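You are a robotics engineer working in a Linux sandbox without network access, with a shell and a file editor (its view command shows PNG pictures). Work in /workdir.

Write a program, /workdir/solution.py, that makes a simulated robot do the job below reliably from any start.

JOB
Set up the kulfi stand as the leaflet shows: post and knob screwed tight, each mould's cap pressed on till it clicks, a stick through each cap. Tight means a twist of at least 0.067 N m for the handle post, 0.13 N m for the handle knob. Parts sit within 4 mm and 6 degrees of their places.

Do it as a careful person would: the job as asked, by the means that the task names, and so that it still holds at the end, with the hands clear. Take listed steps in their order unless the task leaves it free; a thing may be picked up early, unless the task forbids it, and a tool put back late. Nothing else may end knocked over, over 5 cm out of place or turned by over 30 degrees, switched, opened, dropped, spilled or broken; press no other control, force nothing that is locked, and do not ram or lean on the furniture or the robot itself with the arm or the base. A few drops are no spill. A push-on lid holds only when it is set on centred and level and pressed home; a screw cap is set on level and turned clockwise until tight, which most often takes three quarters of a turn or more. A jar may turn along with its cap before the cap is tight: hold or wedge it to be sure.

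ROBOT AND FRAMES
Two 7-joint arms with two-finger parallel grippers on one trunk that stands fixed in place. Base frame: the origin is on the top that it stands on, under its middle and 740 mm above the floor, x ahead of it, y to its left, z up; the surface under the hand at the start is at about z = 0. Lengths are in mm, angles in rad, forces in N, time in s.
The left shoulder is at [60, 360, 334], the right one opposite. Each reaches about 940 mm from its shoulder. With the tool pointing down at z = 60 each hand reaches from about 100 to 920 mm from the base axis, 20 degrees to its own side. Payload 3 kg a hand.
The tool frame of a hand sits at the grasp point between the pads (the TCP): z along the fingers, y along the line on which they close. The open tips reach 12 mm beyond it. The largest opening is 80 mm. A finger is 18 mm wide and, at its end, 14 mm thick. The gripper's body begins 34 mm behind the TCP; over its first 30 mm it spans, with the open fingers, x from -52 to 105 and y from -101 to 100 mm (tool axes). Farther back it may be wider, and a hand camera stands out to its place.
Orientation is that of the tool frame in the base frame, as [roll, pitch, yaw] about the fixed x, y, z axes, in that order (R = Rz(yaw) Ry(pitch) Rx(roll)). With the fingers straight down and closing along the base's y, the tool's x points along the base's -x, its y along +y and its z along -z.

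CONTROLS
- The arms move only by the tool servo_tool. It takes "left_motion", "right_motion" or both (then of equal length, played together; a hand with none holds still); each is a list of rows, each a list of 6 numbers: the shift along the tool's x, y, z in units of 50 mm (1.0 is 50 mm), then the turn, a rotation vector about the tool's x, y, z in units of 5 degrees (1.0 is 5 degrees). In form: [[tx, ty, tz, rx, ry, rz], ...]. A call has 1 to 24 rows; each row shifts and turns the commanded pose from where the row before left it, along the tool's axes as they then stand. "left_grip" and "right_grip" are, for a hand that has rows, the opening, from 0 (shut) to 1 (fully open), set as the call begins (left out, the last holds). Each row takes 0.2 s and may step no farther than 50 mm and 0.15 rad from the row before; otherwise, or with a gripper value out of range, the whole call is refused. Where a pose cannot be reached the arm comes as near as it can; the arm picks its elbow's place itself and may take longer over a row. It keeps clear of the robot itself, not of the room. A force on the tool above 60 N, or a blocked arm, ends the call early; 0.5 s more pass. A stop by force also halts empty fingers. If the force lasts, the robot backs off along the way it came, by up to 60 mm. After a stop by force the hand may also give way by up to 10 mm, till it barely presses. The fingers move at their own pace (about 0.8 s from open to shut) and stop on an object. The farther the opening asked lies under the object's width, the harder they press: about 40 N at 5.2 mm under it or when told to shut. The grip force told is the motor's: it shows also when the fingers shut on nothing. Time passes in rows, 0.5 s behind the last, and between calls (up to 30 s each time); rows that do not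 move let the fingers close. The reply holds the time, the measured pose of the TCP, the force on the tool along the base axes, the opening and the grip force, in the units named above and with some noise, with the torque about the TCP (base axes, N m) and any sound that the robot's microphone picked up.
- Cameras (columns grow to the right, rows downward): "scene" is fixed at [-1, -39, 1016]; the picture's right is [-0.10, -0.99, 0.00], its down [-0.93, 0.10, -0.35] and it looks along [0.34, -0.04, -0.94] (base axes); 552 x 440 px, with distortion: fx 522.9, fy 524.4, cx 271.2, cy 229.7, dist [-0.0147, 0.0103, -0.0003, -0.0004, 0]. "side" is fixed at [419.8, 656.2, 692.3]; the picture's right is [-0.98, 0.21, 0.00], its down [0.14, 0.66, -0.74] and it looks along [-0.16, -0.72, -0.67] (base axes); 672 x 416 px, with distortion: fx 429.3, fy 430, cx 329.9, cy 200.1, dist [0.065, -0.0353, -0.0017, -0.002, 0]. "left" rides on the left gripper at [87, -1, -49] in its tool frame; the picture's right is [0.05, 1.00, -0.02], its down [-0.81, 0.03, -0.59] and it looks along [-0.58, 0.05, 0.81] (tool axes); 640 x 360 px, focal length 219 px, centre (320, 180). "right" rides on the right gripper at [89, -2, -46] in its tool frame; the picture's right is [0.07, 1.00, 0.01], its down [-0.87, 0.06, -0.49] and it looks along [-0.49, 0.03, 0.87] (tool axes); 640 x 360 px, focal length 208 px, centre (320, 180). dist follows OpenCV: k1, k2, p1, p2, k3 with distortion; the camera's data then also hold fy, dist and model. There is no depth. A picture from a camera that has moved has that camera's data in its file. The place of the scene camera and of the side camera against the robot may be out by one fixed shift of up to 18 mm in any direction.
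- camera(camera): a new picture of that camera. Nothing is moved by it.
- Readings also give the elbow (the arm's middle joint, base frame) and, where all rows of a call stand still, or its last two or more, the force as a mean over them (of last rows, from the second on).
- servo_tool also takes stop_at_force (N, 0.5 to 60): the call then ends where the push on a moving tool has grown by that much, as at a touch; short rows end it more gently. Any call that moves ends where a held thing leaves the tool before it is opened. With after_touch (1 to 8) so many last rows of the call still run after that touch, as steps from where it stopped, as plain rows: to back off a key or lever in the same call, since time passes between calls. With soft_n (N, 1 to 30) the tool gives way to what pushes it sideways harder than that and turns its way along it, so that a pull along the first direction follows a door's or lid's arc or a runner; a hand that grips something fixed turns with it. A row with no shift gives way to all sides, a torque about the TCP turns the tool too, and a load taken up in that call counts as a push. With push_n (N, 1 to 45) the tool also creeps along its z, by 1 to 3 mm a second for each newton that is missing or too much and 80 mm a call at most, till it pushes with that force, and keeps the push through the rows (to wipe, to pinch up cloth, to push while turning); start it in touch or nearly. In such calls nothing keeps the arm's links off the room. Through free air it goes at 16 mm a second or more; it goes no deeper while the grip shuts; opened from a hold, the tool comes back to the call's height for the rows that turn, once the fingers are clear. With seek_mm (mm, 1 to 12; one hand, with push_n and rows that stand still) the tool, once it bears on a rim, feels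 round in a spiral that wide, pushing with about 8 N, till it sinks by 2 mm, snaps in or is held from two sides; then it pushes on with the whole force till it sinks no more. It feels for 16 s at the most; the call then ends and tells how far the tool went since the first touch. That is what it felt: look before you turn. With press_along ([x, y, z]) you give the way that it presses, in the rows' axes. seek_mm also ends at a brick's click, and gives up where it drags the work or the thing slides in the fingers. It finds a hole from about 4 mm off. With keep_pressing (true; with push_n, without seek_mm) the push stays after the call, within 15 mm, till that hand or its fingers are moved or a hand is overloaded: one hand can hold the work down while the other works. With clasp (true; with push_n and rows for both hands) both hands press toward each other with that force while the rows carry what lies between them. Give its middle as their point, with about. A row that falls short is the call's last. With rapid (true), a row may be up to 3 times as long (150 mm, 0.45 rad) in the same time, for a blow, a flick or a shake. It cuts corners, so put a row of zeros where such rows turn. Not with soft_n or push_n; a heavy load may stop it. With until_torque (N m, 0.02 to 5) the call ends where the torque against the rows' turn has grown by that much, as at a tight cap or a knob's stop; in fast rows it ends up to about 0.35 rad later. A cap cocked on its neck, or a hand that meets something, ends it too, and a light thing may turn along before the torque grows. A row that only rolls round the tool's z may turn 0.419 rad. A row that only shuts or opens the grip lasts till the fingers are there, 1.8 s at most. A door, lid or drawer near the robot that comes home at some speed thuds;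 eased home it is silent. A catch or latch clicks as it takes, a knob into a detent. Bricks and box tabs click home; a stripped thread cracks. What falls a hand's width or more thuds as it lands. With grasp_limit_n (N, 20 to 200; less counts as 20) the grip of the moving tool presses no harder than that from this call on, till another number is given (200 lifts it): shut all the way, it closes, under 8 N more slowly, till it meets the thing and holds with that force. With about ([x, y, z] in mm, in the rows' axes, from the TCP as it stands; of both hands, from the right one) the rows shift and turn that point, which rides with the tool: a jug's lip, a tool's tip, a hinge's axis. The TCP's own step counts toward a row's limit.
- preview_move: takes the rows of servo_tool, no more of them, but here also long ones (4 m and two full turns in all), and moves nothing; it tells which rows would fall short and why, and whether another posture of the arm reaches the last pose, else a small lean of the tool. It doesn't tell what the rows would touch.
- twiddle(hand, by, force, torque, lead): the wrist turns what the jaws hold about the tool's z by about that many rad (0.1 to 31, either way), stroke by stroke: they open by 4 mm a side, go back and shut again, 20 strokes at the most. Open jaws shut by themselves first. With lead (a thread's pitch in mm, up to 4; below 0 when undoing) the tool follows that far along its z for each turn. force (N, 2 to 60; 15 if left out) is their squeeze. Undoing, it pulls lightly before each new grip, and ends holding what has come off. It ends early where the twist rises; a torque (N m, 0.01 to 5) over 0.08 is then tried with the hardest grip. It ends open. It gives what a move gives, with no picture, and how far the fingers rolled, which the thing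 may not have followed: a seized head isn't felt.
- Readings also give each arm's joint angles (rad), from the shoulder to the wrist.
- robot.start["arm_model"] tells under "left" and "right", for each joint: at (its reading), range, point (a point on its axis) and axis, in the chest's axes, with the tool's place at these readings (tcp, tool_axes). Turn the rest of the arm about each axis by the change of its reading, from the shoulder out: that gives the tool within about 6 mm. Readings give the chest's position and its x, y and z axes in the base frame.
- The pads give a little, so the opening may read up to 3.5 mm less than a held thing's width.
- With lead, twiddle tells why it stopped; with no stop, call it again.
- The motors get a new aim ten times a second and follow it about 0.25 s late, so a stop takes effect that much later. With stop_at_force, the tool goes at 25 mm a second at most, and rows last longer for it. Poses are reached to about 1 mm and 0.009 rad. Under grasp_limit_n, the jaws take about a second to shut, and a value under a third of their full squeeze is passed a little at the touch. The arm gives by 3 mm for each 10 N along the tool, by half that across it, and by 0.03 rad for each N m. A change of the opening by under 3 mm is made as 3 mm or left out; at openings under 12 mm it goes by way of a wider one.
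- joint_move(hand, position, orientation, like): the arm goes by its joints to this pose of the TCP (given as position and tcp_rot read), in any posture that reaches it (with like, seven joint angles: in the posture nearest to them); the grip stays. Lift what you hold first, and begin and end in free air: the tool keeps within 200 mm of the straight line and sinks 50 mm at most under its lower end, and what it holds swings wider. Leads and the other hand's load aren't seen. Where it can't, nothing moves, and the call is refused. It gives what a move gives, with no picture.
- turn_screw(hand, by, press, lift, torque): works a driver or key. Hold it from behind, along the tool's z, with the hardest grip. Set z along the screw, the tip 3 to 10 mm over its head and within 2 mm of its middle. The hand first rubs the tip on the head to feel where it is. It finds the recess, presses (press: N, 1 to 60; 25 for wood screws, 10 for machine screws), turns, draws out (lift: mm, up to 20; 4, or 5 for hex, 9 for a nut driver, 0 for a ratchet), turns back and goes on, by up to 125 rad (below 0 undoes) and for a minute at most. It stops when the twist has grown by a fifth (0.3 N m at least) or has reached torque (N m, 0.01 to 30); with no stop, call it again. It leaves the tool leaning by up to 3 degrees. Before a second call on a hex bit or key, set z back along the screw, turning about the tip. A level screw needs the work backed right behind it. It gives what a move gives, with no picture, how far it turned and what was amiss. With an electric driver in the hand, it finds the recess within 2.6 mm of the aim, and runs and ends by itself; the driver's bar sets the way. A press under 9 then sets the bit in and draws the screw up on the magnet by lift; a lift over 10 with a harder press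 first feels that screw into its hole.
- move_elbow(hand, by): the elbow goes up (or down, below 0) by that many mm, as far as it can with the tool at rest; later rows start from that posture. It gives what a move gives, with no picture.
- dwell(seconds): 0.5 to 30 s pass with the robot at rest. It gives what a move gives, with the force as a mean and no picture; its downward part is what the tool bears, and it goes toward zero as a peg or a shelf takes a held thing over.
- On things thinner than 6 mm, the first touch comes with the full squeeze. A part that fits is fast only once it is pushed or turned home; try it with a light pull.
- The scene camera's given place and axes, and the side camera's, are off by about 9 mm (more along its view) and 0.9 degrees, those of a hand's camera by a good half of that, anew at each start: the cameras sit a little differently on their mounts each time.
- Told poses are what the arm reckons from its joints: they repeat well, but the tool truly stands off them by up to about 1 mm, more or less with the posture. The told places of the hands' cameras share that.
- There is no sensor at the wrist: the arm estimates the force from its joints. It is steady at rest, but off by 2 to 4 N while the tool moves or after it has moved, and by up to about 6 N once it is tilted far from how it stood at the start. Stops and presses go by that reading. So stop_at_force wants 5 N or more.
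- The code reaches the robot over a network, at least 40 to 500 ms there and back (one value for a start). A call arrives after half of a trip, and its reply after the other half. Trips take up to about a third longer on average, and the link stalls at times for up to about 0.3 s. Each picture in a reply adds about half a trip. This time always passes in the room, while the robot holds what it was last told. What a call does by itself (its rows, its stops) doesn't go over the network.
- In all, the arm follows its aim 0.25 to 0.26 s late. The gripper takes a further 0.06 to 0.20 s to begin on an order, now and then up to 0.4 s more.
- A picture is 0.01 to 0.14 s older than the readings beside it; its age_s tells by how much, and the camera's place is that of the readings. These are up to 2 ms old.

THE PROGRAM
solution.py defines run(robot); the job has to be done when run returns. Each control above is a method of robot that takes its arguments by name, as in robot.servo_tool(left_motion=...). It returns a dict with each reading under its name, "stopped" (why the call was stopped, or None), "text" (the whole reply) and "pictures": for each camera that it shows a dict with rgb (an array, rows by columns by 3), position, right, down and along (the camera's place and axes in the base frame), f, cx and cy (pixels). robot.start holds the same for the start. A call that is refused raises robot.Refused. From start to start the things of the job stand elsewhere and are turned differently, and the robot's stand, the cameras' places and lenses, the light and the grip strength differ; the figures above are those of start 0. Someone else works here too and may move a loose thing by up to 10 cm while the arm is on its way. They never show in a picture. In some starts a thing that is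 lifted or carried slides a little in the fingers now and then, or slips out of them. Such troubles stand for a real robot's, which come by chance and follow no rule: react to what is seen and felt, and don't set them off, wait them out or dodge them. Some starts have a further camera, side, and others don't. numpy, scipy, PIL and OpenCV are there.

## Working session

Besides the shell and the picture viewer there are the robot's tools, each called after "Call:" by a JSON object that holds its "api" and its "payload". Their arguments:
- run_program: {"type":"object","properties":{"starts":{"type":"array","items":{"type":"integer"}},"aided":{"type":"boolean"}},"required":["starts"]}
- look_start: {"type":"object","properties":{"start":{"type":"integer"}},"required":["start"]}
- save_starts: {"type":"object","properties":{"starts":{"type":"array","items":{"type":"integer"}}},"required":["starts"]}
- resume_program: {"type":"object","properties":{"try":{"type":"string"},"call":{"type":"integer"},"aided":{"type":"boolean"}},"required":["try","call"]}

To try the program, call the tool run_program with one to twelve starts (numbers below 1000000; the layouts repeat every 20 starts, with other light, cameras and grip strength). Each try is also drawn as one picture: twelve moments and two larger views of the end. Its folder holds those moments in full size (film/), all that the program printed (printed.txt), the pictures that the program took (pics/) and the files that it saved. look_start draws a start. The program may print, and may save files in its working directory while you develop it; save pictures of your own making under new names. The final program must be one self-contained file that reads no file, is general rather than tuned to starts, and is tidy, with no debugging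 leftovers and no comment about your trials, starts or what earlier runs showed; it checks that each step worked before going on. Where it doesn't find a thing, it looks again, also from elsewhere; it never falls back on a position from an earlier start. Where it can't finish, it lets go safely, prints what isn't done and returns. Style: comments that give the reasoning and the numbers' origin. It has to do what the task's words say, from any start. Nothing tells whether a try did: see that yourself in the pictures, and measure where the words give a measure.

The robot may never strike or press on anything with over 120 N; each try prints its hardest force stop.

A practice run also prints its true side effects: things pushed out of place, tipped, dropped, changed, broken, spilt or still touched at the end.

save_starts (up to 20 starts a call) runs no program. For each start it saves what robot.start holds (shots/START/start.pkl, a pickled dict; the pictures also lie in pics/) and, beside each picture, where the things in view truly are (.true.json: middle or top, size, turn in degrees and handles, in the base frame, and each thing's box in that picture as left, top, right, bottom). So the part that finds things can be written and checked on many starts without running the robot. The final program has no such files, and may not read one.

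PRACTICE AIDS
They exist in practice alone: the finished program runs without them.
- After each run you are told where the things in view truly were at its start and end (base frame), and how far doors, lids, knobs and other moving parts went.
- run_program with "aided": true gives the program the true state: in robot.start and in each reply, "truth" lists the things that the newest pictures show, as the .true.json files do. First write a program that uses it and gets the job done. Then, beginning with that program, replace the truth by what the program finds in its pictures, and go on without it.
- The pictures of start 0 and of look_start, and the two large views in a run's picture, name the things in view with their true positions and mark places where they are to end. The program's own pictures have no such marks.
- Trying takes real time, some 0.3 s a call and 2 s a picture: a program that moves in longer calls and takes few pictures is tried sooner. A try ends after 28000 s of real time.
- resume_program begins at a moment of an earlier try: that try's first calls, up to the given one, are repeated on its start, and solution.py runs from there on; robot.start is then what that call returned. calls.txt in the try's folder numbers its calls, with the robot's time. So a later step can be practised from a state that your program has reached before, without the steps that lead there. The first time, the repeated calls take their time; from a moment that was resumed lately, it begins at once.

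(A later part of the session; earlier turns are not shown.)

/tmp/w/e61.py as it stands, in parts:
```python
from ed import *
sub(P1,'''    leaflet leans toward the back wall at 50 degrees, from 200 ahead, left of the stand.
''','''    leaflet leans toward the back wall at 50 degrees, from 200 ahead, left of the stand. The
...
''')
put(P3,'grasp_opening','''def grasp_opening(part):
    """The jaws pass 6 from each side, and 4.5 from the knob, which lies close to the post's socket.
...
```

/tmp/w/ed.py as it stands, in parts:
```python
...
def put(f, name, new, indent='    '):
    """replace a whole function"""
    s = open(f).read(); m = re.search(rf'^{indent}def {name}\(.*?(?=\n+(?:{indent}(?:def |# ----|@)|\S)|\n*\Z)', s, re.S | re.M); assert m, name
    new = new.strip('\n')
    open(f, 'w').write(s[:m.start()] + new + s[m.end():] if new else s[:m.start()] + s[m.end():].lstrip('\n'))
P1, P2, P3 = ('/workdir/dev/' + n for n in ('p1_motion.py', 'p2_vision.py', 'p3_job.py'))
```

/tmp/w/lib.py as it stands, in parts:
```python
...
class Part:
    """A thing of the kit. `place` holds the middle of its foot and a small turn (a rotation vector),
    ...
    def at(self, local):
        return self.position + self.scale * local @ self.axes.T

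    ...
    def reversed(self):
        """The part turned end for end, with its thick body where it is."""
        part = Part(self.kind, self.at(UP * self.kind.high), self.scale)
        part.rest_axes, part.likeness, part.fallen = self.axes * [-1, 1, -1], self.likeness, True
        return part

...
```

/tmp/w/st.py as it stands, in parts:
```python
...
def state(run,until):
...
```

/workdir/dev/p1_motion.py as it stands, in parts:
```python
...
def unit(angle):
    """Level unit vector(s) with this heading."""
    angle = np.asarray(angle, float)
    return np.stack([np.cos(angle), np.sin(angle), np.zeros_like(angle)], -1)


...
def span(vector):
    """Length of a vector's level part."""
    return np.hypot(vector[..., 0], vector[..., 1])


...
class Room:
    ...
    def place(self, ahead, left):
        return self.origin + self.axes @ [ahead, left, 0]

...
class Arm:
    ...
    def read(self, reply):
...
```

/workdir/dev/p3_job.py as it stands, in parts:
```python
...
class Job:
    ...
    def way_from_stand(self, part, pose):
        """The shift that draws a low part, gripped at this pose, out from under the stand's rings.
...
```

```bash
cd /tmp/w; python3 - <<'E'
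s=open('e61.py').read()
i=s.index("put(P3,'grasp_opening'")
s="from ed import *\n"+s[i:].replace("''',0)","''','')")
open('e62.py','w').write(s)
E
python3 e62.py && /workdir/dev/build; cat st.py; cd /workdir/dev; diff old6/p3_job.py p3_job.py
```

```text
1989 /tmp/w/lib.py
"""state of an experiment run at a call (cached), as a Job of the current lib"""
import sys,pickle,os; sys.path[:0]=['/workdir/dev','/tmp/w']
import numpy as np, cv2, replay, lib as M, types
np.set_printoptions(precision=2,suppress=True,linewidth=200)
def state(run,until):
    f=f'/tmp/w/st_{run}_{until}.pkl'
    if not os.path.exists(f):
        O=replay.module(run); O.log=lambda *a:None; jobs=[]; init=O.Job.__init__
        def keep(s,r): init(s,r); jobs.append(s)
        O.Job.__init__=keep; last=[]; lr=O.Job.look_round
        def look_round(s,*a,**k): last[:]=[lr(s,*a,**k)]; return last[0]
        O.Job.look_round=look_round
        try: O.run(replay.Replay(run,until))
        except replay.Stop: pass
        j=jobs[0]; P=lambda p:(p.kind.name,p.place,p.rest_axes,p.likeness,p.fallen)
        pickle.dump(dict(stand=j.stand.place,scale=j.scale,room=j.room.__dict__,loose=[P(p) for p in j.loose],fitted={(k.name,s):P(p) for (k,s),p in j.fitted.items()},
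            arms=[({k:getattr(a,k) for k in 'joints opening position axes pose aim aim_axes mount source'.split()},a.held and P(a.held)) for a in j.arms],working=j.working.name,
            views=[v.__dict__ for v in last[0]],start=j.robot.start),open(f,'wb'))
    d=pickle.load(open(f,'rb')); K={k.name:k for k in M.HANDLING}
    r=types.SimpleNamespace(start=d['start'],preview_move=lambda **k:{'text':''},Refused=KeyError); j=M.Job(r)
    j.stand.place[:]=d['stand']; j.scale[:]=d['scale']; j.room.__dict__.update(d['room']); j.stand.likeness=1
    def mk(p,holder=None):
        q=M.Part(K[p[0]],p[1][:3],j.scale,holder); q.place[:],q.rest_axes,q.likeness,q.fallen=p[1:]; return q
    j.loose=[mk(p) for p in d['loose']]; j.fitted={(K[k],s):mk(p,j.stand) for (k,s),p in d['fitted'].items()}
    for a,(s,h) in zip(j.arms,d['arms']): a.__dict__.update(s); a.held=h and mk(h,a)
    j.working=getattr(j,d['working']); j.views=[]
    for s in d['views']: v=M.View.__new__(M.View); v.__dict__.update(s); j.views.append(v)
    return j
def img(v): return np.ascontiguousarray(np.nan_to_num(v.colours-15).clip(0,255).astype(np.uint8)[...,::-1])
def crops(views,point,half=60,size=260,parts=()):
    out=[]
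    for v in views:
        c=np.round(v.pixels(np.array(point,float))).astype(int).clip(0,[640,360]); k=size/2/half
        im=cv2.resize(cv2.copyMakeBorder(img(v),half,half,half,half,0)[c[1]:c[1]+2*half,c[0]:c[0]+2*half],(size,size),interpolation=cv2.INTER_CUBIC)
        for p in parts:
            for q in v.pixels(p.at(M.outline(p.look,(v.eye-p.position)@p.axes/p.scale,30)[0])): cv2.circle(im,tuple(np.round((q-c+half+.5)*k).astype(int)),1,(0,0,255),-1)
        out.append(im)
    return np.hstack(out)
26a27,28
> # Eyes (ahead, left) for looking at the stand: to each side of the knob, and from three more sides.
> OVER_STAND, ROUND_STAND = ((-10, 55), (-10, -55)), ((70, 40), (-80, 0), (50, -60))
305c307
<     def inspect(self, arm, eyes=((-10, 55), (-10, -55))):
---
>     def inspect(self, arm, eyes=OVER_STAND):
458a461,469
>     def way_from_stand(self, part, pose):
>         """The shift that draws a low part, gripped at this pose, out from under the stand's rings.
>         Lifted there, it would take a mould up with it."""
>         columns, middle = np.array(part.columns()), self.stand.position
>         innermost = columns[span(columns[:, :3] - middle).argmin(), :3]
>         shifts = np.arange(0, 130, 5)[:, None] * unit(heading(pose[:3] - innermost + 0.05 * (innermost - middle)))
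>         overlaps = gap_to_columns(middle - shifts, columns) < self.scale[0] * (SEATS[0, 0] + CAP.radius + 1)
>         return shifts[overlaps.argmin() if is_low(part) and span(pose[:3] - middle) > self.stand.width / 2 else 0]
> 
462a474,477
>         out = shifted(grasp.pose, self.way_from_stand(part, grasp.pose))
>         if (out != grasp.pose).any() and clearance(np.r_[line(grasp.pose, out, 8), line(out, shifted(out, up=lift), 8)],
>                                                    part.width, columns).min() < 0:
>             return None
539c554,558
<         arm.move(hover if is_low(part) else shifted(arm.pose, up=28), 12)
---
>         out = self.way_from_stand(part, pose)
>         if out.any():
>             arm.move(shifted(arm.pose, up=5))
>             arm.move(shifted(arm.pose, out, up=5), 8)
>         arm.move(shifted(hover, out) if is_low(part) else shifted(arm.pose, up=28), 12)
752,754c771,773
<         foot = self.seat_foot(kind, seat)
<         for eyes, least in ((((-10, 55), (-10, -55)), 0.55), (((70, 40), (-80, 0), (50, -60)), 0.6 * kind.least)):
<             part = self.fitted[kind, seat] = Part(STICK_END if kind is STICK else kind, foot, self.scale, self.stand)
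---
>         foot, look = self.seat_foot(kind, seat), STICK_END if kind is STICK else kind
>         for eyes, least in ((OVER_STAND, 0.55), (ROUND_STAND, 0.6 * look.least)):
>             part = self.fitted[kind, seat] = Part(look, foot, self.scale, self.stand)
904a924,929
>     def review(self):
>         """A last look from all sides: later work may have disturbed what was in its place."""
>         views = self.inspect(self.working, ROUND_STAND)
>         self.undone = [f"{kind.name} in seat {seat + 1}" for (kind, seat), part in self.fitted.items()
>                        if kind in (CAP, STICK) and not any(still_there([view], part) for view in views)]
> 
913,914c938,940
<     """The jaws pass 6 from each side; round a fallen part they need room to be askew."""
<     return min(1.3 * part.width + 23, 80) if part.fallen else part.width + 12
---
>     """The jaws pass 6 from each side, and 4.5 from the knob, which lies close to the post's socket.
>     Round a fallen part they need room to be askew."""
>     return min(1.3 * part.width + 23, 80) if part.fallen else part.width + (9 if part.kind is KNOB else 12)
953c979,980
<     """The first options (..., pose) that aren't nearly the same as one before them."""
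---
>     """The first options (..., pose) that aren't nearly the same as one before them; where that
>     leaves few, some from between them as well."""
955,956c982,983
<     for option in options:
<         if all(np.abs((option[-1] - other[-1]) / [apart, apart, apart, 0.2, 0.05]).max() > 1 for other in kept):
---
>     for least, option in product((1, 0.3), options):
>         if all(np.abs((option[-1] - other[-1]) / [apart, apart, apart, 0.2, 0.05]).max() > least for other in kept):
988c1015,1017
<     if not job.assemble():
---
>     if job.assemble():
>         job.persist(job.review, attempts=2)
>     if job.undone:
```

```bash
cd /workdir/dev; cat p2_vision.py
```

```text
# ---- seeing --------------------------------------------------------------------------------

# The kit at its middle size; all parts share one scale, which is measured on the stand.
# A part is seen by the outline of a cylinder (`radius`, from `low` to `high` over its foot).
# `tint` weighs red, green and blue so that this outline's inside is the brighter side, against
# the dark boards as well as the pale counter; of two tints the stronger counts. `least` is the
# likeness that clutter stays under.
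WOOD = (0.2, 3.2, -1.3), (0.5, 5.5, -6)                               # paler than a board, or yellower than the counter
Kind = namedtuple("Kind", "name height width radius low high tint least profile", defaults=[None])
STAND = Kind("stand", 53, 179, 89.5, 6.5, 6.5, None, 0.19)            # mirror-like: any edge counts
POST = Kind("post", 86, 16, 8, 75, 75, (-1.2, -1, 2.8), 0.45)         # the bright shoulder round its stud
KNOB = Kind("knob", 25, 31, 15.4, 12, 22, (-2, 0, 1.4), 0.42)         # the black head
MOULD = Kind("mould", 85, 42, 19.4, 85, 85, (-0.6, -0.3, -0.1), 0.4)  # the dark mouth in its bright rim
CAP = Kind("cap", 18, 48, 23.8, 0, 11.5, (-2, 2.2, 0), 0.42)          # the green skirt
STICK = Kind("stick", 130, 6, 3, 0, 130, WOOD, 0.55)
STICK_END = STICK._replace(low=92, tint=(2, 0, -1.8), least=0.32)     # what shows of it over a cap
HOLE = Kind("hole", 0, 7.4, 3.7, 0, 0, (0, -1, 0), 0)                 # a cap's hole
SOCKETS = [Kind("socket", 22, 2 * radius + 10, radius, 22, 22, (-1, -0.5, 0), 0.6)
           for radius in (14.5, 8.5, 3.7)]                            # dark holes of the boards' empty holders
SEATS = 61.3 * unit(np.arange(6) * np.pi / 3)                         # the stand's six rings
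# A part that has fallen over shows its whole `profile`: (radius, height) from its foot up.
FALLEN = {kind: kind._replace(tint=tint, least=least, profile=profile) for kind, tint, least, profile in (
    (POST, (-3, 0, 3.5), 0.45, ((8, 0), (8, 75), (3, 75), (3, 86))),
    (KNOB, KNOB.tint, 0.42, ((8, 0), (8, 11), (15.4, 11), (15.4, 22), (13, 25))),
    (MOULD, (-3.5, -2.5, 6.3), 0.45, ((9.5, 0), (20.8, 85))),
    (CAP, CAP.tint, 0.42, ((23.8, 0), (23.8, 11.5))),
    (STICK, WOOD, 0.55, ((3, 1), (3, 129))))}


class Part:
    """A thing of the kit. `place` holds the middle of its foot and a small turn (a rotation vector),
    in the axes of its holder: the stand, a hand, or with none the robot's base."""

    def __init__(self, kind, foot, scale, holder=None):
        self.kind, self.scale, self.holder = kind, scale, holder
        self.place, self.rest_axes = np.array([*foot, 0, 0, 0], float), np.eye(3)
        self.likeness, self.fallen, self.misses = 0.0, False, 0

    @property
    def position(self):
        if self.holder is None:
            return self.place[:3].copy()
        return self.holder.position + self.holder.axes @ self.place[:3]

    @property
    def axes(self):
        own = Rotation.from_rotvec(self.place[3:]).as_matrix() @ self.rest_axes
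        return own if self.holder is None else self.holder.axes @ own

    @property
    def look(self):
        return FALLEN[self.kind] if self.fallen else self.kind

    @property
    def middle(self):
        return self.at(UP * self.kind.height / 2)

    @property
    def width(self):
        return self.scale[0] * self.kind.width

    def at(self, local):
        return self.position + self.scale * local @ self.axes.T

    def held_by(self, holder):
        origin, axes = (holder.position, holder.axes) if holder else (0, np.eye(3))
        part = Part(self.kind, (self.position - origin) @ axes, self.scale, holder)
        part.rest_axes, part.fallen = axes.T @ self.axes, self.fallen
        return part

    def reversed(self):
        """The part turned end for end, with its thick body where it is."""
        part = Part(self.kind, self.at(UP * self.kind.high), self.scale)
        part.rest_axes, part.likeness, part.fallen = self.axes * [-1, 1, -1], self.likeness, True
        return part

    def rims(self, margin=0.0):
        """Points round both ends of a cylinder that holds the part."""
        return self.at(np.concatenate([circle(self.kind.width / 2 + margin, height, 12)[0] for height in (-margin, self.kind.height)]))

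    def columns(self):
        """Upright cylinders that cover the part; the thin one is a stud, boss or stick."""
        if self.fallen:
            spine = self.at(np.linspace(0, self.kind.height, 8)[:, None] * UP)
            return [[x, y, self.width / 2, z + self.width / 2 * span(self.axes[:, 2])] for x, y, z in spine]
        wide = self.at(UP * (self.kind.high if self.kind is CAP else self.kind.height))
        thin = self.at(UP * self.kind.height)
        return [[*wide[:2], self.width / 2, wide[2]], [*thin[:2], min(self.width / 2, 7), thin[2]]]


def circle(radius, height, count):
    outward = unit(np.arange(count) * 2 * np.pi / count)
    return radius * outward + height * UP, np.cross(UP, outward)


def silhouette(profile, eye, shares):
    """The points at these shares of the way round a turned profile, as seen from `eye` (..., 3)."""
    corners = np.array([*profile, *np.multiply(profile, (-1, 1))[::-1], profile[0]])
    lengths = np.r_[0, np.cumsum(span(np.diff(corners, axis=0)))]
    aside, height, radius = (np.interp(shares * lengths[-1], lengths, values) for values in (*corners.T, np.abs(corners[:, 0])))
    # Of an end that faces the eye, the far half of its rim stands out; else the near half.
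    nearer = np.sqrt(np.abs(radius ** 2 - aside ** 2)) * np.sign((height - height.mean()) * (height - eye[..., 2:]))
    toward = unit(heading(eye))[..., None, :]
    return nearer[..., None] * toward + aside[:, None] * np.cross(UP, toward) + height[:, None] * UP


def outline(kind, eye, count):
    """Points and anticlockwise tangents of what is seen from `eye` (..., 3), in the part's axes."""
    if kind.profile:
        points, ahead = (silhouette(kind.profile, eye, (np.arange(count) + start) / count) for start in (0.5, 0.52))
        return points, ahead - points
    if kind is STAND:
        # The base's rim, the hub, and for each seat its ring's two edges and its collar.
        circles = [circle(kind.radius, kind.high, 4 * count), circle(9, 55, count // 3)]
        circles += [(seat + points, tangents) for seat in SEATS for points, tangents in
                    (circle(radius, height, count // 3) for radius, height in ((21.1, 52.3), (17.9, 52.3), (15.9, 11.5)))]
        return [np.concatenate(column) for column in zip(*circles)]
    # The wall shows within this angle of the eye's side; there the outline is the lower circle.
    facing = np.arccos(kind.radius / np.maximum(span(eye), kind.radius))[..., None]
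    turn = wrap((np.arange(count) + 0.5) * 2 * np.pi / count)
    angle = turn + 0 * facing
    height = np.where(np.abs(angle) < facing, kind.low, kind.high)
    upward = np.zeros(count)
    if kind in (STICK, STICK_END):
        # Most points go on its two sides, above the tube that it may stand in.
        ends = np.abs(np.sin(turn)) < 0.25
        upward = np.where(ends, 0, np.sign(turn))
        angle = np.where(ends, angle, upward * facing)
        height = np.where(ends, height, kind.high - 0.78 * (kind.high - kind.low) * (1 - np.abs(turn) / np.pi))
    outward = unit(heading(eye)[..., None] + angle)
    tangents = np.where(upward[:, None] == 0, np.cross(UP, outward), upward[:, None] * UP)
    return kind.radius * outward + height[..., None] * UP, tangents


class View:
    """A picture and its camera. `mount` corrects the camera's told place: a shift and a turn in
    its own axes, shared by all pictures of that camera."""

    def __init__(self, picture, mount):
        self.mount, self.told_position = mount, np.array(picture["position"], float)
        self.told_axes = np.array([picture[key] for key in ("right", "down", "along")], float).T
        self.focal, self.centre = picture["f"], np.array([picture["cx"], picture["cy"]]) - 0.5
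        # The offset keeps the grain of dark places from counting as contrast.
        self.colours = picture["rgb"].astype(np.float32) + 15

    @property
    def eye(self):
        return self.told_position + self.told_axes @ self.mount[:3]

    def pixels(self, points):
        local = (points - self.eye) @ (self.told_axes @ Rotation.from_rotvec(self.mount[3:]).as_matrix())
        return self.centre + self.focal * local[..., :2] / np.maximum(local[..., 2:], 1)

    def hide(self, corners):
        """Blanks out a convex thing that is in the way."""
        hull = cv2.convexHull(self.pixels(corners).clip(-5e3, 5e3).astype(np.int32))
        cv2.fillConvexPoly(self.colours, hull, (np.nan,) * 3)

    def colour(self, pixels):
        """Colours at these pixels; NaN where they are hidden or outside the picture."""
        flat = pixels.reshape(len(pixels), -1, 2).clip(-9, 5e3).astype(np.float32)
        colours = cv2.remap(self.colours, flat, None, cv2.INTER_LINEAR, borderValue=(np.nan,) * 3)
        return colours.reshape(*pixels.shape[:-1], 3)

    def edge(self, points, tangents):
        """The outline's pixels and its outward normals in the picture."""
        pixels = self.pixels(points)
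        along = self.pixels(points + tangents) - pixels
        return pixels, along[..., ::-1] * [-1, 1] / (span(along)[..., None] + 1e-9)


def contrast(kind, inside, outside):
    change = 2 * (inside - outside) / (inside + outside)
    return np.abs(change).sum(-1) if kind.tint is None else (change @ np.float32(kind.tint).reshape(-1, 3).T).max(-1)


def likeness(views, part, feet, slack=2.5, count=12, turns=None):
    """How much each of many places looks like the part, from about 0 (nothing) to 1. With `turns`,
    it has other axes at each place.

    Colours are compared `slack` mm to each side of the outline. A straight edge scores nothing,
    since its far side counts against it, and a printed picture doesn't keep its place when it is
    seen from elsewhere.
    """
    kind, total, seen = part.look, np.zeros(len(feet)), np.zeros(len(feet))
    turns = np.broadcast_to(part.axes if turns is None else turns, (len(feet), 3, 3))
    middle = feet + part.scale * (kind.low + kind.high) / 2 * turns[..., 2]
    for view in views:
        shown = np.flatnonzero((np.abs(view.pixels(middle) - view.centre) < view.centre + 20).all(1))
        for some in np.array_split(shown, len(shown) // 4000 + 1) if len(shown) else []:
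            eyes = np.einsum("ni,nij->nj", view.eye - feet[some], turns[some]) / part.scale
            points, tangents = (local @ turns[some].swapaxes(1, 2) for local in outline(kind, eyes, count))
            pixels, normals = view.edge(feet[some, None] + part.scale * points, tangents)
            reach = np.maximum(1, slack * view.focal / np.linalg.norm(view.eye - middle[some], axis=1))
            step = normals * reach[:, None, None]
            votes = np.tanh(2.5 * contrast(kind, view.colour(pixels - step), view.colour(pixels + step)))
            if kind.tint is None:
                # Clutter changes along the outline as much as across it.
                step = step[..., ::-1] * [1, -1]
                votes -= np.tanh(2.5 * contrast(kind, view.colour(pixels - step), view.colour(pixels + step)))
            if kind.tint is WOOD:
                # A board's edge would pass for one side of a stick, so both sides have to show.
                votes = np.minimum(votes, votes[:, ::-1])
            total[some] += np.nansum(votes, 1) / votes.shape[1]
            seen[some] += np.isfinite(votes).mean(1)
    return total / np.maximum(seen, 0.7 * min(len(views), 3))


Match = namedtuple("Match", "view part points normals offsets weights")


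def match(view, part, reach):
    """Looks across the part's outline, `reach` pixels each way, for the edges of the picture."""
    points, tangents = outline(part.look, (view.eye - part.position) @ part.axes / part.scale, 48)
    pixels, normals = view.edge(part.at(points), tangents @ part.axes.T)
    steps = np.arange(-reach - 1.5, reach + 1.6, 0.5)
    across = pixels[:, None] + steps[:, None] * normals[:, None]
    profile = np.mean([view.colour(across + side * normals[:, None, ::-1] * [1, -1]) for side in (-1, 0, 1)], 0)
    # One mean for the whole profile, so that a blurred edge isn't drawn to its dark side.
    change = (profile[:, :-4] - profile[:, 4:]) / profile.mean(1, keepdims=True)
    strength = np.nan_to_num(contrast(part.look, 1 + change / 2, 1 - change / 2))
    steps = steps[2:-2]
    peak = (strength * np.exp(-0.5 * (steps / reach) ** 2))[:, 1:-1]
    peak = 1 + np.argmax(peak * (strength[:, 1:-1] >= np.maximum(strength[:, :-2], strength[:, 2:])), 1)
    before, best, after = (strength[np.arange(len(peak)), peak + k] for k in (-1, 0, 1))
    good = (best > 0.1) & (best >= np.maximum(before, after))
    shift = steps[peak] + 0.25 * (after - before) / np.maximum(2 * best - before - after, 1e-6)
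    offsets = (pixels * normals).sum(1) + shift
    return Match(view, part, points[good], normals[good], offsets[good], np.tanh(3 * best[good]))


def misfit(found):
    """Pixels by which the edges lie outside the outline."""
    return found.offsets - (found.view.pixels(found.part.at(found.points)) * found.normals).sum(1)


def adjust(matches, free, tolerance=0.5):
    """Fits arrays in place to the edges. `free` lists (array, what it was thought to be, spread)."""
    prior = np.concatenate([before for _, before, _ in free])
    spread = np.concatenate([np.broadcast_to(each, len(array)) for array, _, each in free])
    loose = spread > 0

    def residuals(change):
        values = prior.copy()
        values[loose] += change * spread[loose]
        for array, _, _ in free:
            array[:], values = values[:len(array)], values[len(array):]
        errors = []
        for found in matches:
            error = misfit(found)
            if found.part.kind is not STAND and len(error):
                # Blur and glare swell an outline by up to half a pixel; that tells nothing of its distance.
                error = error - 0.5 * np.tanh(2 * error.mean()) * (1 - span(found.normals.mean(0))) ** 2
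            errors.append(np.arcsinh(error / tolerance) * found.weights)
        # Neighbouring edge points err together, so each counts for less than a whole measurement.
        return np.concatenate([change, 0.5 * np.concatenate(errors)])

    start = (np.concatenate([array for array, _, _ in free]) - prior)[loose] / spread[loose]
    residuals(least_squares(residuals, start, method="lm", xtol=1e-4, ftol=1e-4).x)


def fit(views, parts, free, reaches=(5, 3, 2)):
    """Draws the parts' outlines onto the edges, by changing the (array, spread) pairs in `free`."""
    free = [(array, array.copy(), spread) for array, spread in free]
    for reach in reaches:
        matches = [match(view, part, reach) for view in views for part in parts]
        adjust([found for found in matches if len(found.points) > 12] or matches, free)


def in_sight(views, part):
    """In how many of the pictures the part's outline would show; a half-hidden one counts half."""
    points = part.at(outline(part.look, UP, 24)[0])
    return sum(np.isfinite(view.colour(view.pixels(points))).mean() for view in views)


def grid(middle, reach, step, heights=(0,)):
    steps = np.arange(-(reach // step), reach // step + 1) * step
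    points = np.stack(np.meshgrid(steps, steps, heights), -1).reshape(-1, 3)
    return middle + points[span(points) <= reach]


def align(views, stand, marks, feet, yaws, slack=2.5):
    """Puts the stand where its marks look best, of all these places and turns. Over 1 is convincing."""
    scores = []
    for yaw in yaws:
        stand.place[5] = yaw
        scores.append(np.mean([likeness(views, mark, feet + mark.position - stand.position, slack) / mark.kind.least
                               for mark in marks], 0))
    yaw, foot = np.unravel_index(np.argmax(scores), np.shape(scores))
    stand.place[:3], stand.place[5] = feet[foot], yaws[yaw]
    return np.max(scores)


def find_empty_stand(view, feet, yaws, scales, slack):
    stands = [Part(STAND, feet[0], np.array([scale], float)) for scale in scales]
    for stand in stands:
        stand.likeness = align([view], stand, [stand], feet, yaws, slack) * STAND.least
    return max(stands, key=lambda stand: stand.likeness)


def spot(views, kind, scale, feet):
    """Parts of this kind, at those of the places that look like one."""
    scores = likeness(views, Part(kind, feet[0], scale), feet)
    found = []
    while len(found) < 9 and scores.max() > 0.7 * kind.least:
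        part = Part(kind, feet[scores.argmax()], scale)
        scores[span(feet - part.position) < max(14, 0.8 * kind.width)] = -1
        refine(views, part)
        found.append(part.reversed() if kind is CAP and boss_shows(views, part) < -0.15 else part)
    return [part for part in found if part.likeness > kind.least]


def spot_fallen(views, kind, scale, ground):
    """What looks most like a part of this kind on its side, over any of these places. The best of
    many chance guesses are shaken, less and less, and each keeps what suits the pictures best."""
    part, radius = Part(kind, ground[0], scale).reversed(), scale[0] * np.mean(FALLEN[kind].profile, 0)[0]

    def judge(guesses, slack, count):
        turns = Rotation.from_euler("yz", guesses[:, 3:]).as_matrix()
        halves = scale * kind.height / 2 * turns[..., 2]
        possible = (np.abs(turns[:, 2, 2]) < 0.4) & (guesses[:, 2] - np.abs(halves[:, 2]) > ground[:, 2].min() + 0.4 * radius - 2)
        return possible * likeness(views, part, guesses[:, :3] - halves, slack, count, turns)

    # A guess is the middle's x, y and z, the axis's tilt and its heading.
    guesses = np.c_[CHANCE.choice(ground, 150000), np.zeros((150000, 2))]
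    guesses += CHANCE.normal([0, 0, radius + 2, np.pi / 2, 0], [1, 1, 2, 0.1, 10], guesses.shape)
    guesses = guesses[np.argsort(-judge(guesses, 3, 12))[:1024]]
    for shake in np.geomspace(5, 0.7, 14):
        steps = CHANCE.normal(0, shake, (len(guesses), 8192 // len(guesses), 6))
        steps[:, 0] = 0
        tries = guesses[:, None] + steps[..., :5] * [1, 1, 1, 2 / kind.height, 2 / kind.height]
        tries[..., :3] += steps[..., 5:] * kind.height / 30 * unit(tries[..., 4])
        scores = judge(tries.reshape(-1, 5), 1.5 + shake / 4, 24).reshape(len(tries), -1)
        guesses = tries[np.arange(len(tries)), scores.argmax(1)][np.argsort(-scores.max(1))[:max(len(tries) // 2, 32)]]
    part.rest_axes = Rotation.from_euler("yz", guesses[0, 3:]).as_matrix()
    part.place[:3] += guesses[0, :3] - part.middle
    either_way = part, part.reversed()
    for part in either_way:
        refine(views, part)
    return max(either_way, key=lambda part: part.likeness)


def boss_shows(views, cap):
    """Above 0 if the cap is the right way round: its dark hole then shows at the end of its boss."""
    scores = []
    for height in (CAP.height, CAP.high - CAP.height, 1.5):
        hole = Part(HOLE, cap.at(height * UP), cap.scale)
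        scores.append(likeness(views, hole, hole.position[None], 2, 24)[0])
    return scores[0] - max(scores[1:])


def refine(views, part, spread=3.0):
    # Of upright parts, only a cap is flat enough to rest aslant, on the edge of a board.
    tilt = 0.08 if part.kind is CAP and part.holder is None else 0
    # A stick's round ends show too faintly to give its height.
    spreads = [spread, spread, spread * (part.kind is not STICK), tilt, tilt, 0]
    fit(views, [part], [(part.place, [4, 4, 4, 0.1, 0.1, 0.1] if part.fallen else spreads)], (4, 2))
    part.likeness = likeness(views, part, part.position[None], 1.5, 48 if part.fallen else 24)[0]


def counter_heading(views):
    """The way that most level edges run (walls, leaflet, boards), within 45 degrees of straight ahead."""
    yaws, votes = np.radians(np.arange(-45, 45)), 0
    for view in views:
        grey = np.sqrt(np.nan_to_num(view.colours).mean(2))
        grey = cv2.normalize(grey, None, 0, 255, cv2.NORM_MINMAX, cv2.CV_8U)
        ends = cv2.createLineSegmentDetector().detect(grey)[0].reshape(-1, 2, 2)
        rays = np.dstack([(ends - view.centre) / view.focal, np.ones((len(ends), 2))]) @ view.told_axes.T
        level = rays / -rays[..., 2:]
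        off = wrap(heading(level[:, 1] - level[:, 0]) - yaws[:, None], np.pi / 2)
        votes += np.exp(-(off / 0.04) ** 2) @ span(ends[:, 1] - ends[:, 0]) ** 1.5
    return yaws[np.argmax(votes)]
```

```bash
cd /tmp/w; cat > a.py <<'E'
from st import *
j=state('050_start1024',256)
print('stand',j.stand.position,j.scale, len(j.loose),len(j.fitted))
R=M.Rotation
for r,ang,hd in ((100,0.3,0.3),(100,0.3,1.87),(140,2.0,2.0),(170,2.0,2.0),(120,-1.5,-0.7),(60,1,1)):
    p=M.Part(M.STICK,np.zeros(3),j.scale).reversed()
    p.rest_axes=R.from_euler('yz',[np.pi/2,hd]).as_matrix()
    p.place[:3]+=j.stand.position+r*M.unit(ang)+[0,0,10]-p.middle
    for g in (118,82,48,12):
        pt=p.at(g*M.UP); pose=np.array([*pt,0,0.3])
        print(r,ang,hd,g,round(float(M.span(pt-j.stand.position))),j.way_from_stand(p,pose))
for p in j.loose:
    print(p.kind.name,j.way_from_stand(p,np.array([*p.middle,0,0])))
p=M.Part(M.CAP,j.stand.position+[100,0,0],j.scale); print(j.way_from_stand(p,np.array([*p.middle,0,0])))
p=M.Part(M.CAP,j.stand.position+[0,-105,0],j.scale); print(j.way_from_stand(p,np.array([*p.middle,0,0])))
p=M.Part(M.KNOB,j.stand.position+[0,-125,0],j.scale); print(j.way_from_stand(p,np.array([*p.middle,0,0])))
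E
python3 a.py
```

```text
stand [284.91 112.91  -1.68] [1.05] 7 1
100 0.3 0.3 118 155 [62.1  19.21  0.  ]
100 0.3 0.3 82 118 [62.1  19.21  0.  ]
100 0.3 0.3 48 82 [0. 0. 0.]
100 0.3 0.3 12 45 [0. 0. 0.]
100 0.3 1.87 118 114 [-0.  0.  0.]
100 0.3 1.87 82 102 [-0.  0.  0.]
100 0.3 1.87 48 102 [ 0. -0.  0.]
100 0.3 1.87 12 114 [ 0. -0.  0.]
140 2.0 2.0 118 195 [-10.4   22.73   0.  ]
140 2.0 2.0 82 158 [-10.4   22.73   0.  ]
140 2.0 2.0 48 122 [-10.4   22.73   0.  ]
140 2.0 2.0 12 85 [-0.  0.  0.]
170 2.0 2.0 118 225 [-0.  0.  0.]
170 2.0 2.0 82 188 [-0.  0.  0.]
170 2.0 2.0 48 152 [-0.  0.  0.]
170 2.0 2.0 12 115 [-0.  0.  0.]
120 -1.5 -0.7 118 164 [ 14.84 -13.41   0.  ]
120 -1.5 -0.7 82 133 [ 14.64 -13.63   0.  ]
120 -1.5 -0.7 48 108 [ 14.16 -14.13   0.  ]
120 -1.5 -0.7 12 91 [ 0. -0.  0.]
60 1 1 118 115 [56.73 88.35  0.  ]
60 1 1 82 78 [0. 0. 0.]
60 1 1 48 42 [0. 0. 0.]
60 1 1 12 5 [0. 0. 0.]
knob [-0.  0.  0.]
mould [0. 0. 0.]
mould [0. 0. 0.]
mould [0. 0. 0.]
mould [0. 0. 0.]
mould [0. 0. 0.]
mould [0. 0. 0.]
[20.  0.  0.]
[  0. -15.   0.]
[ 0. -0.  0.]
```

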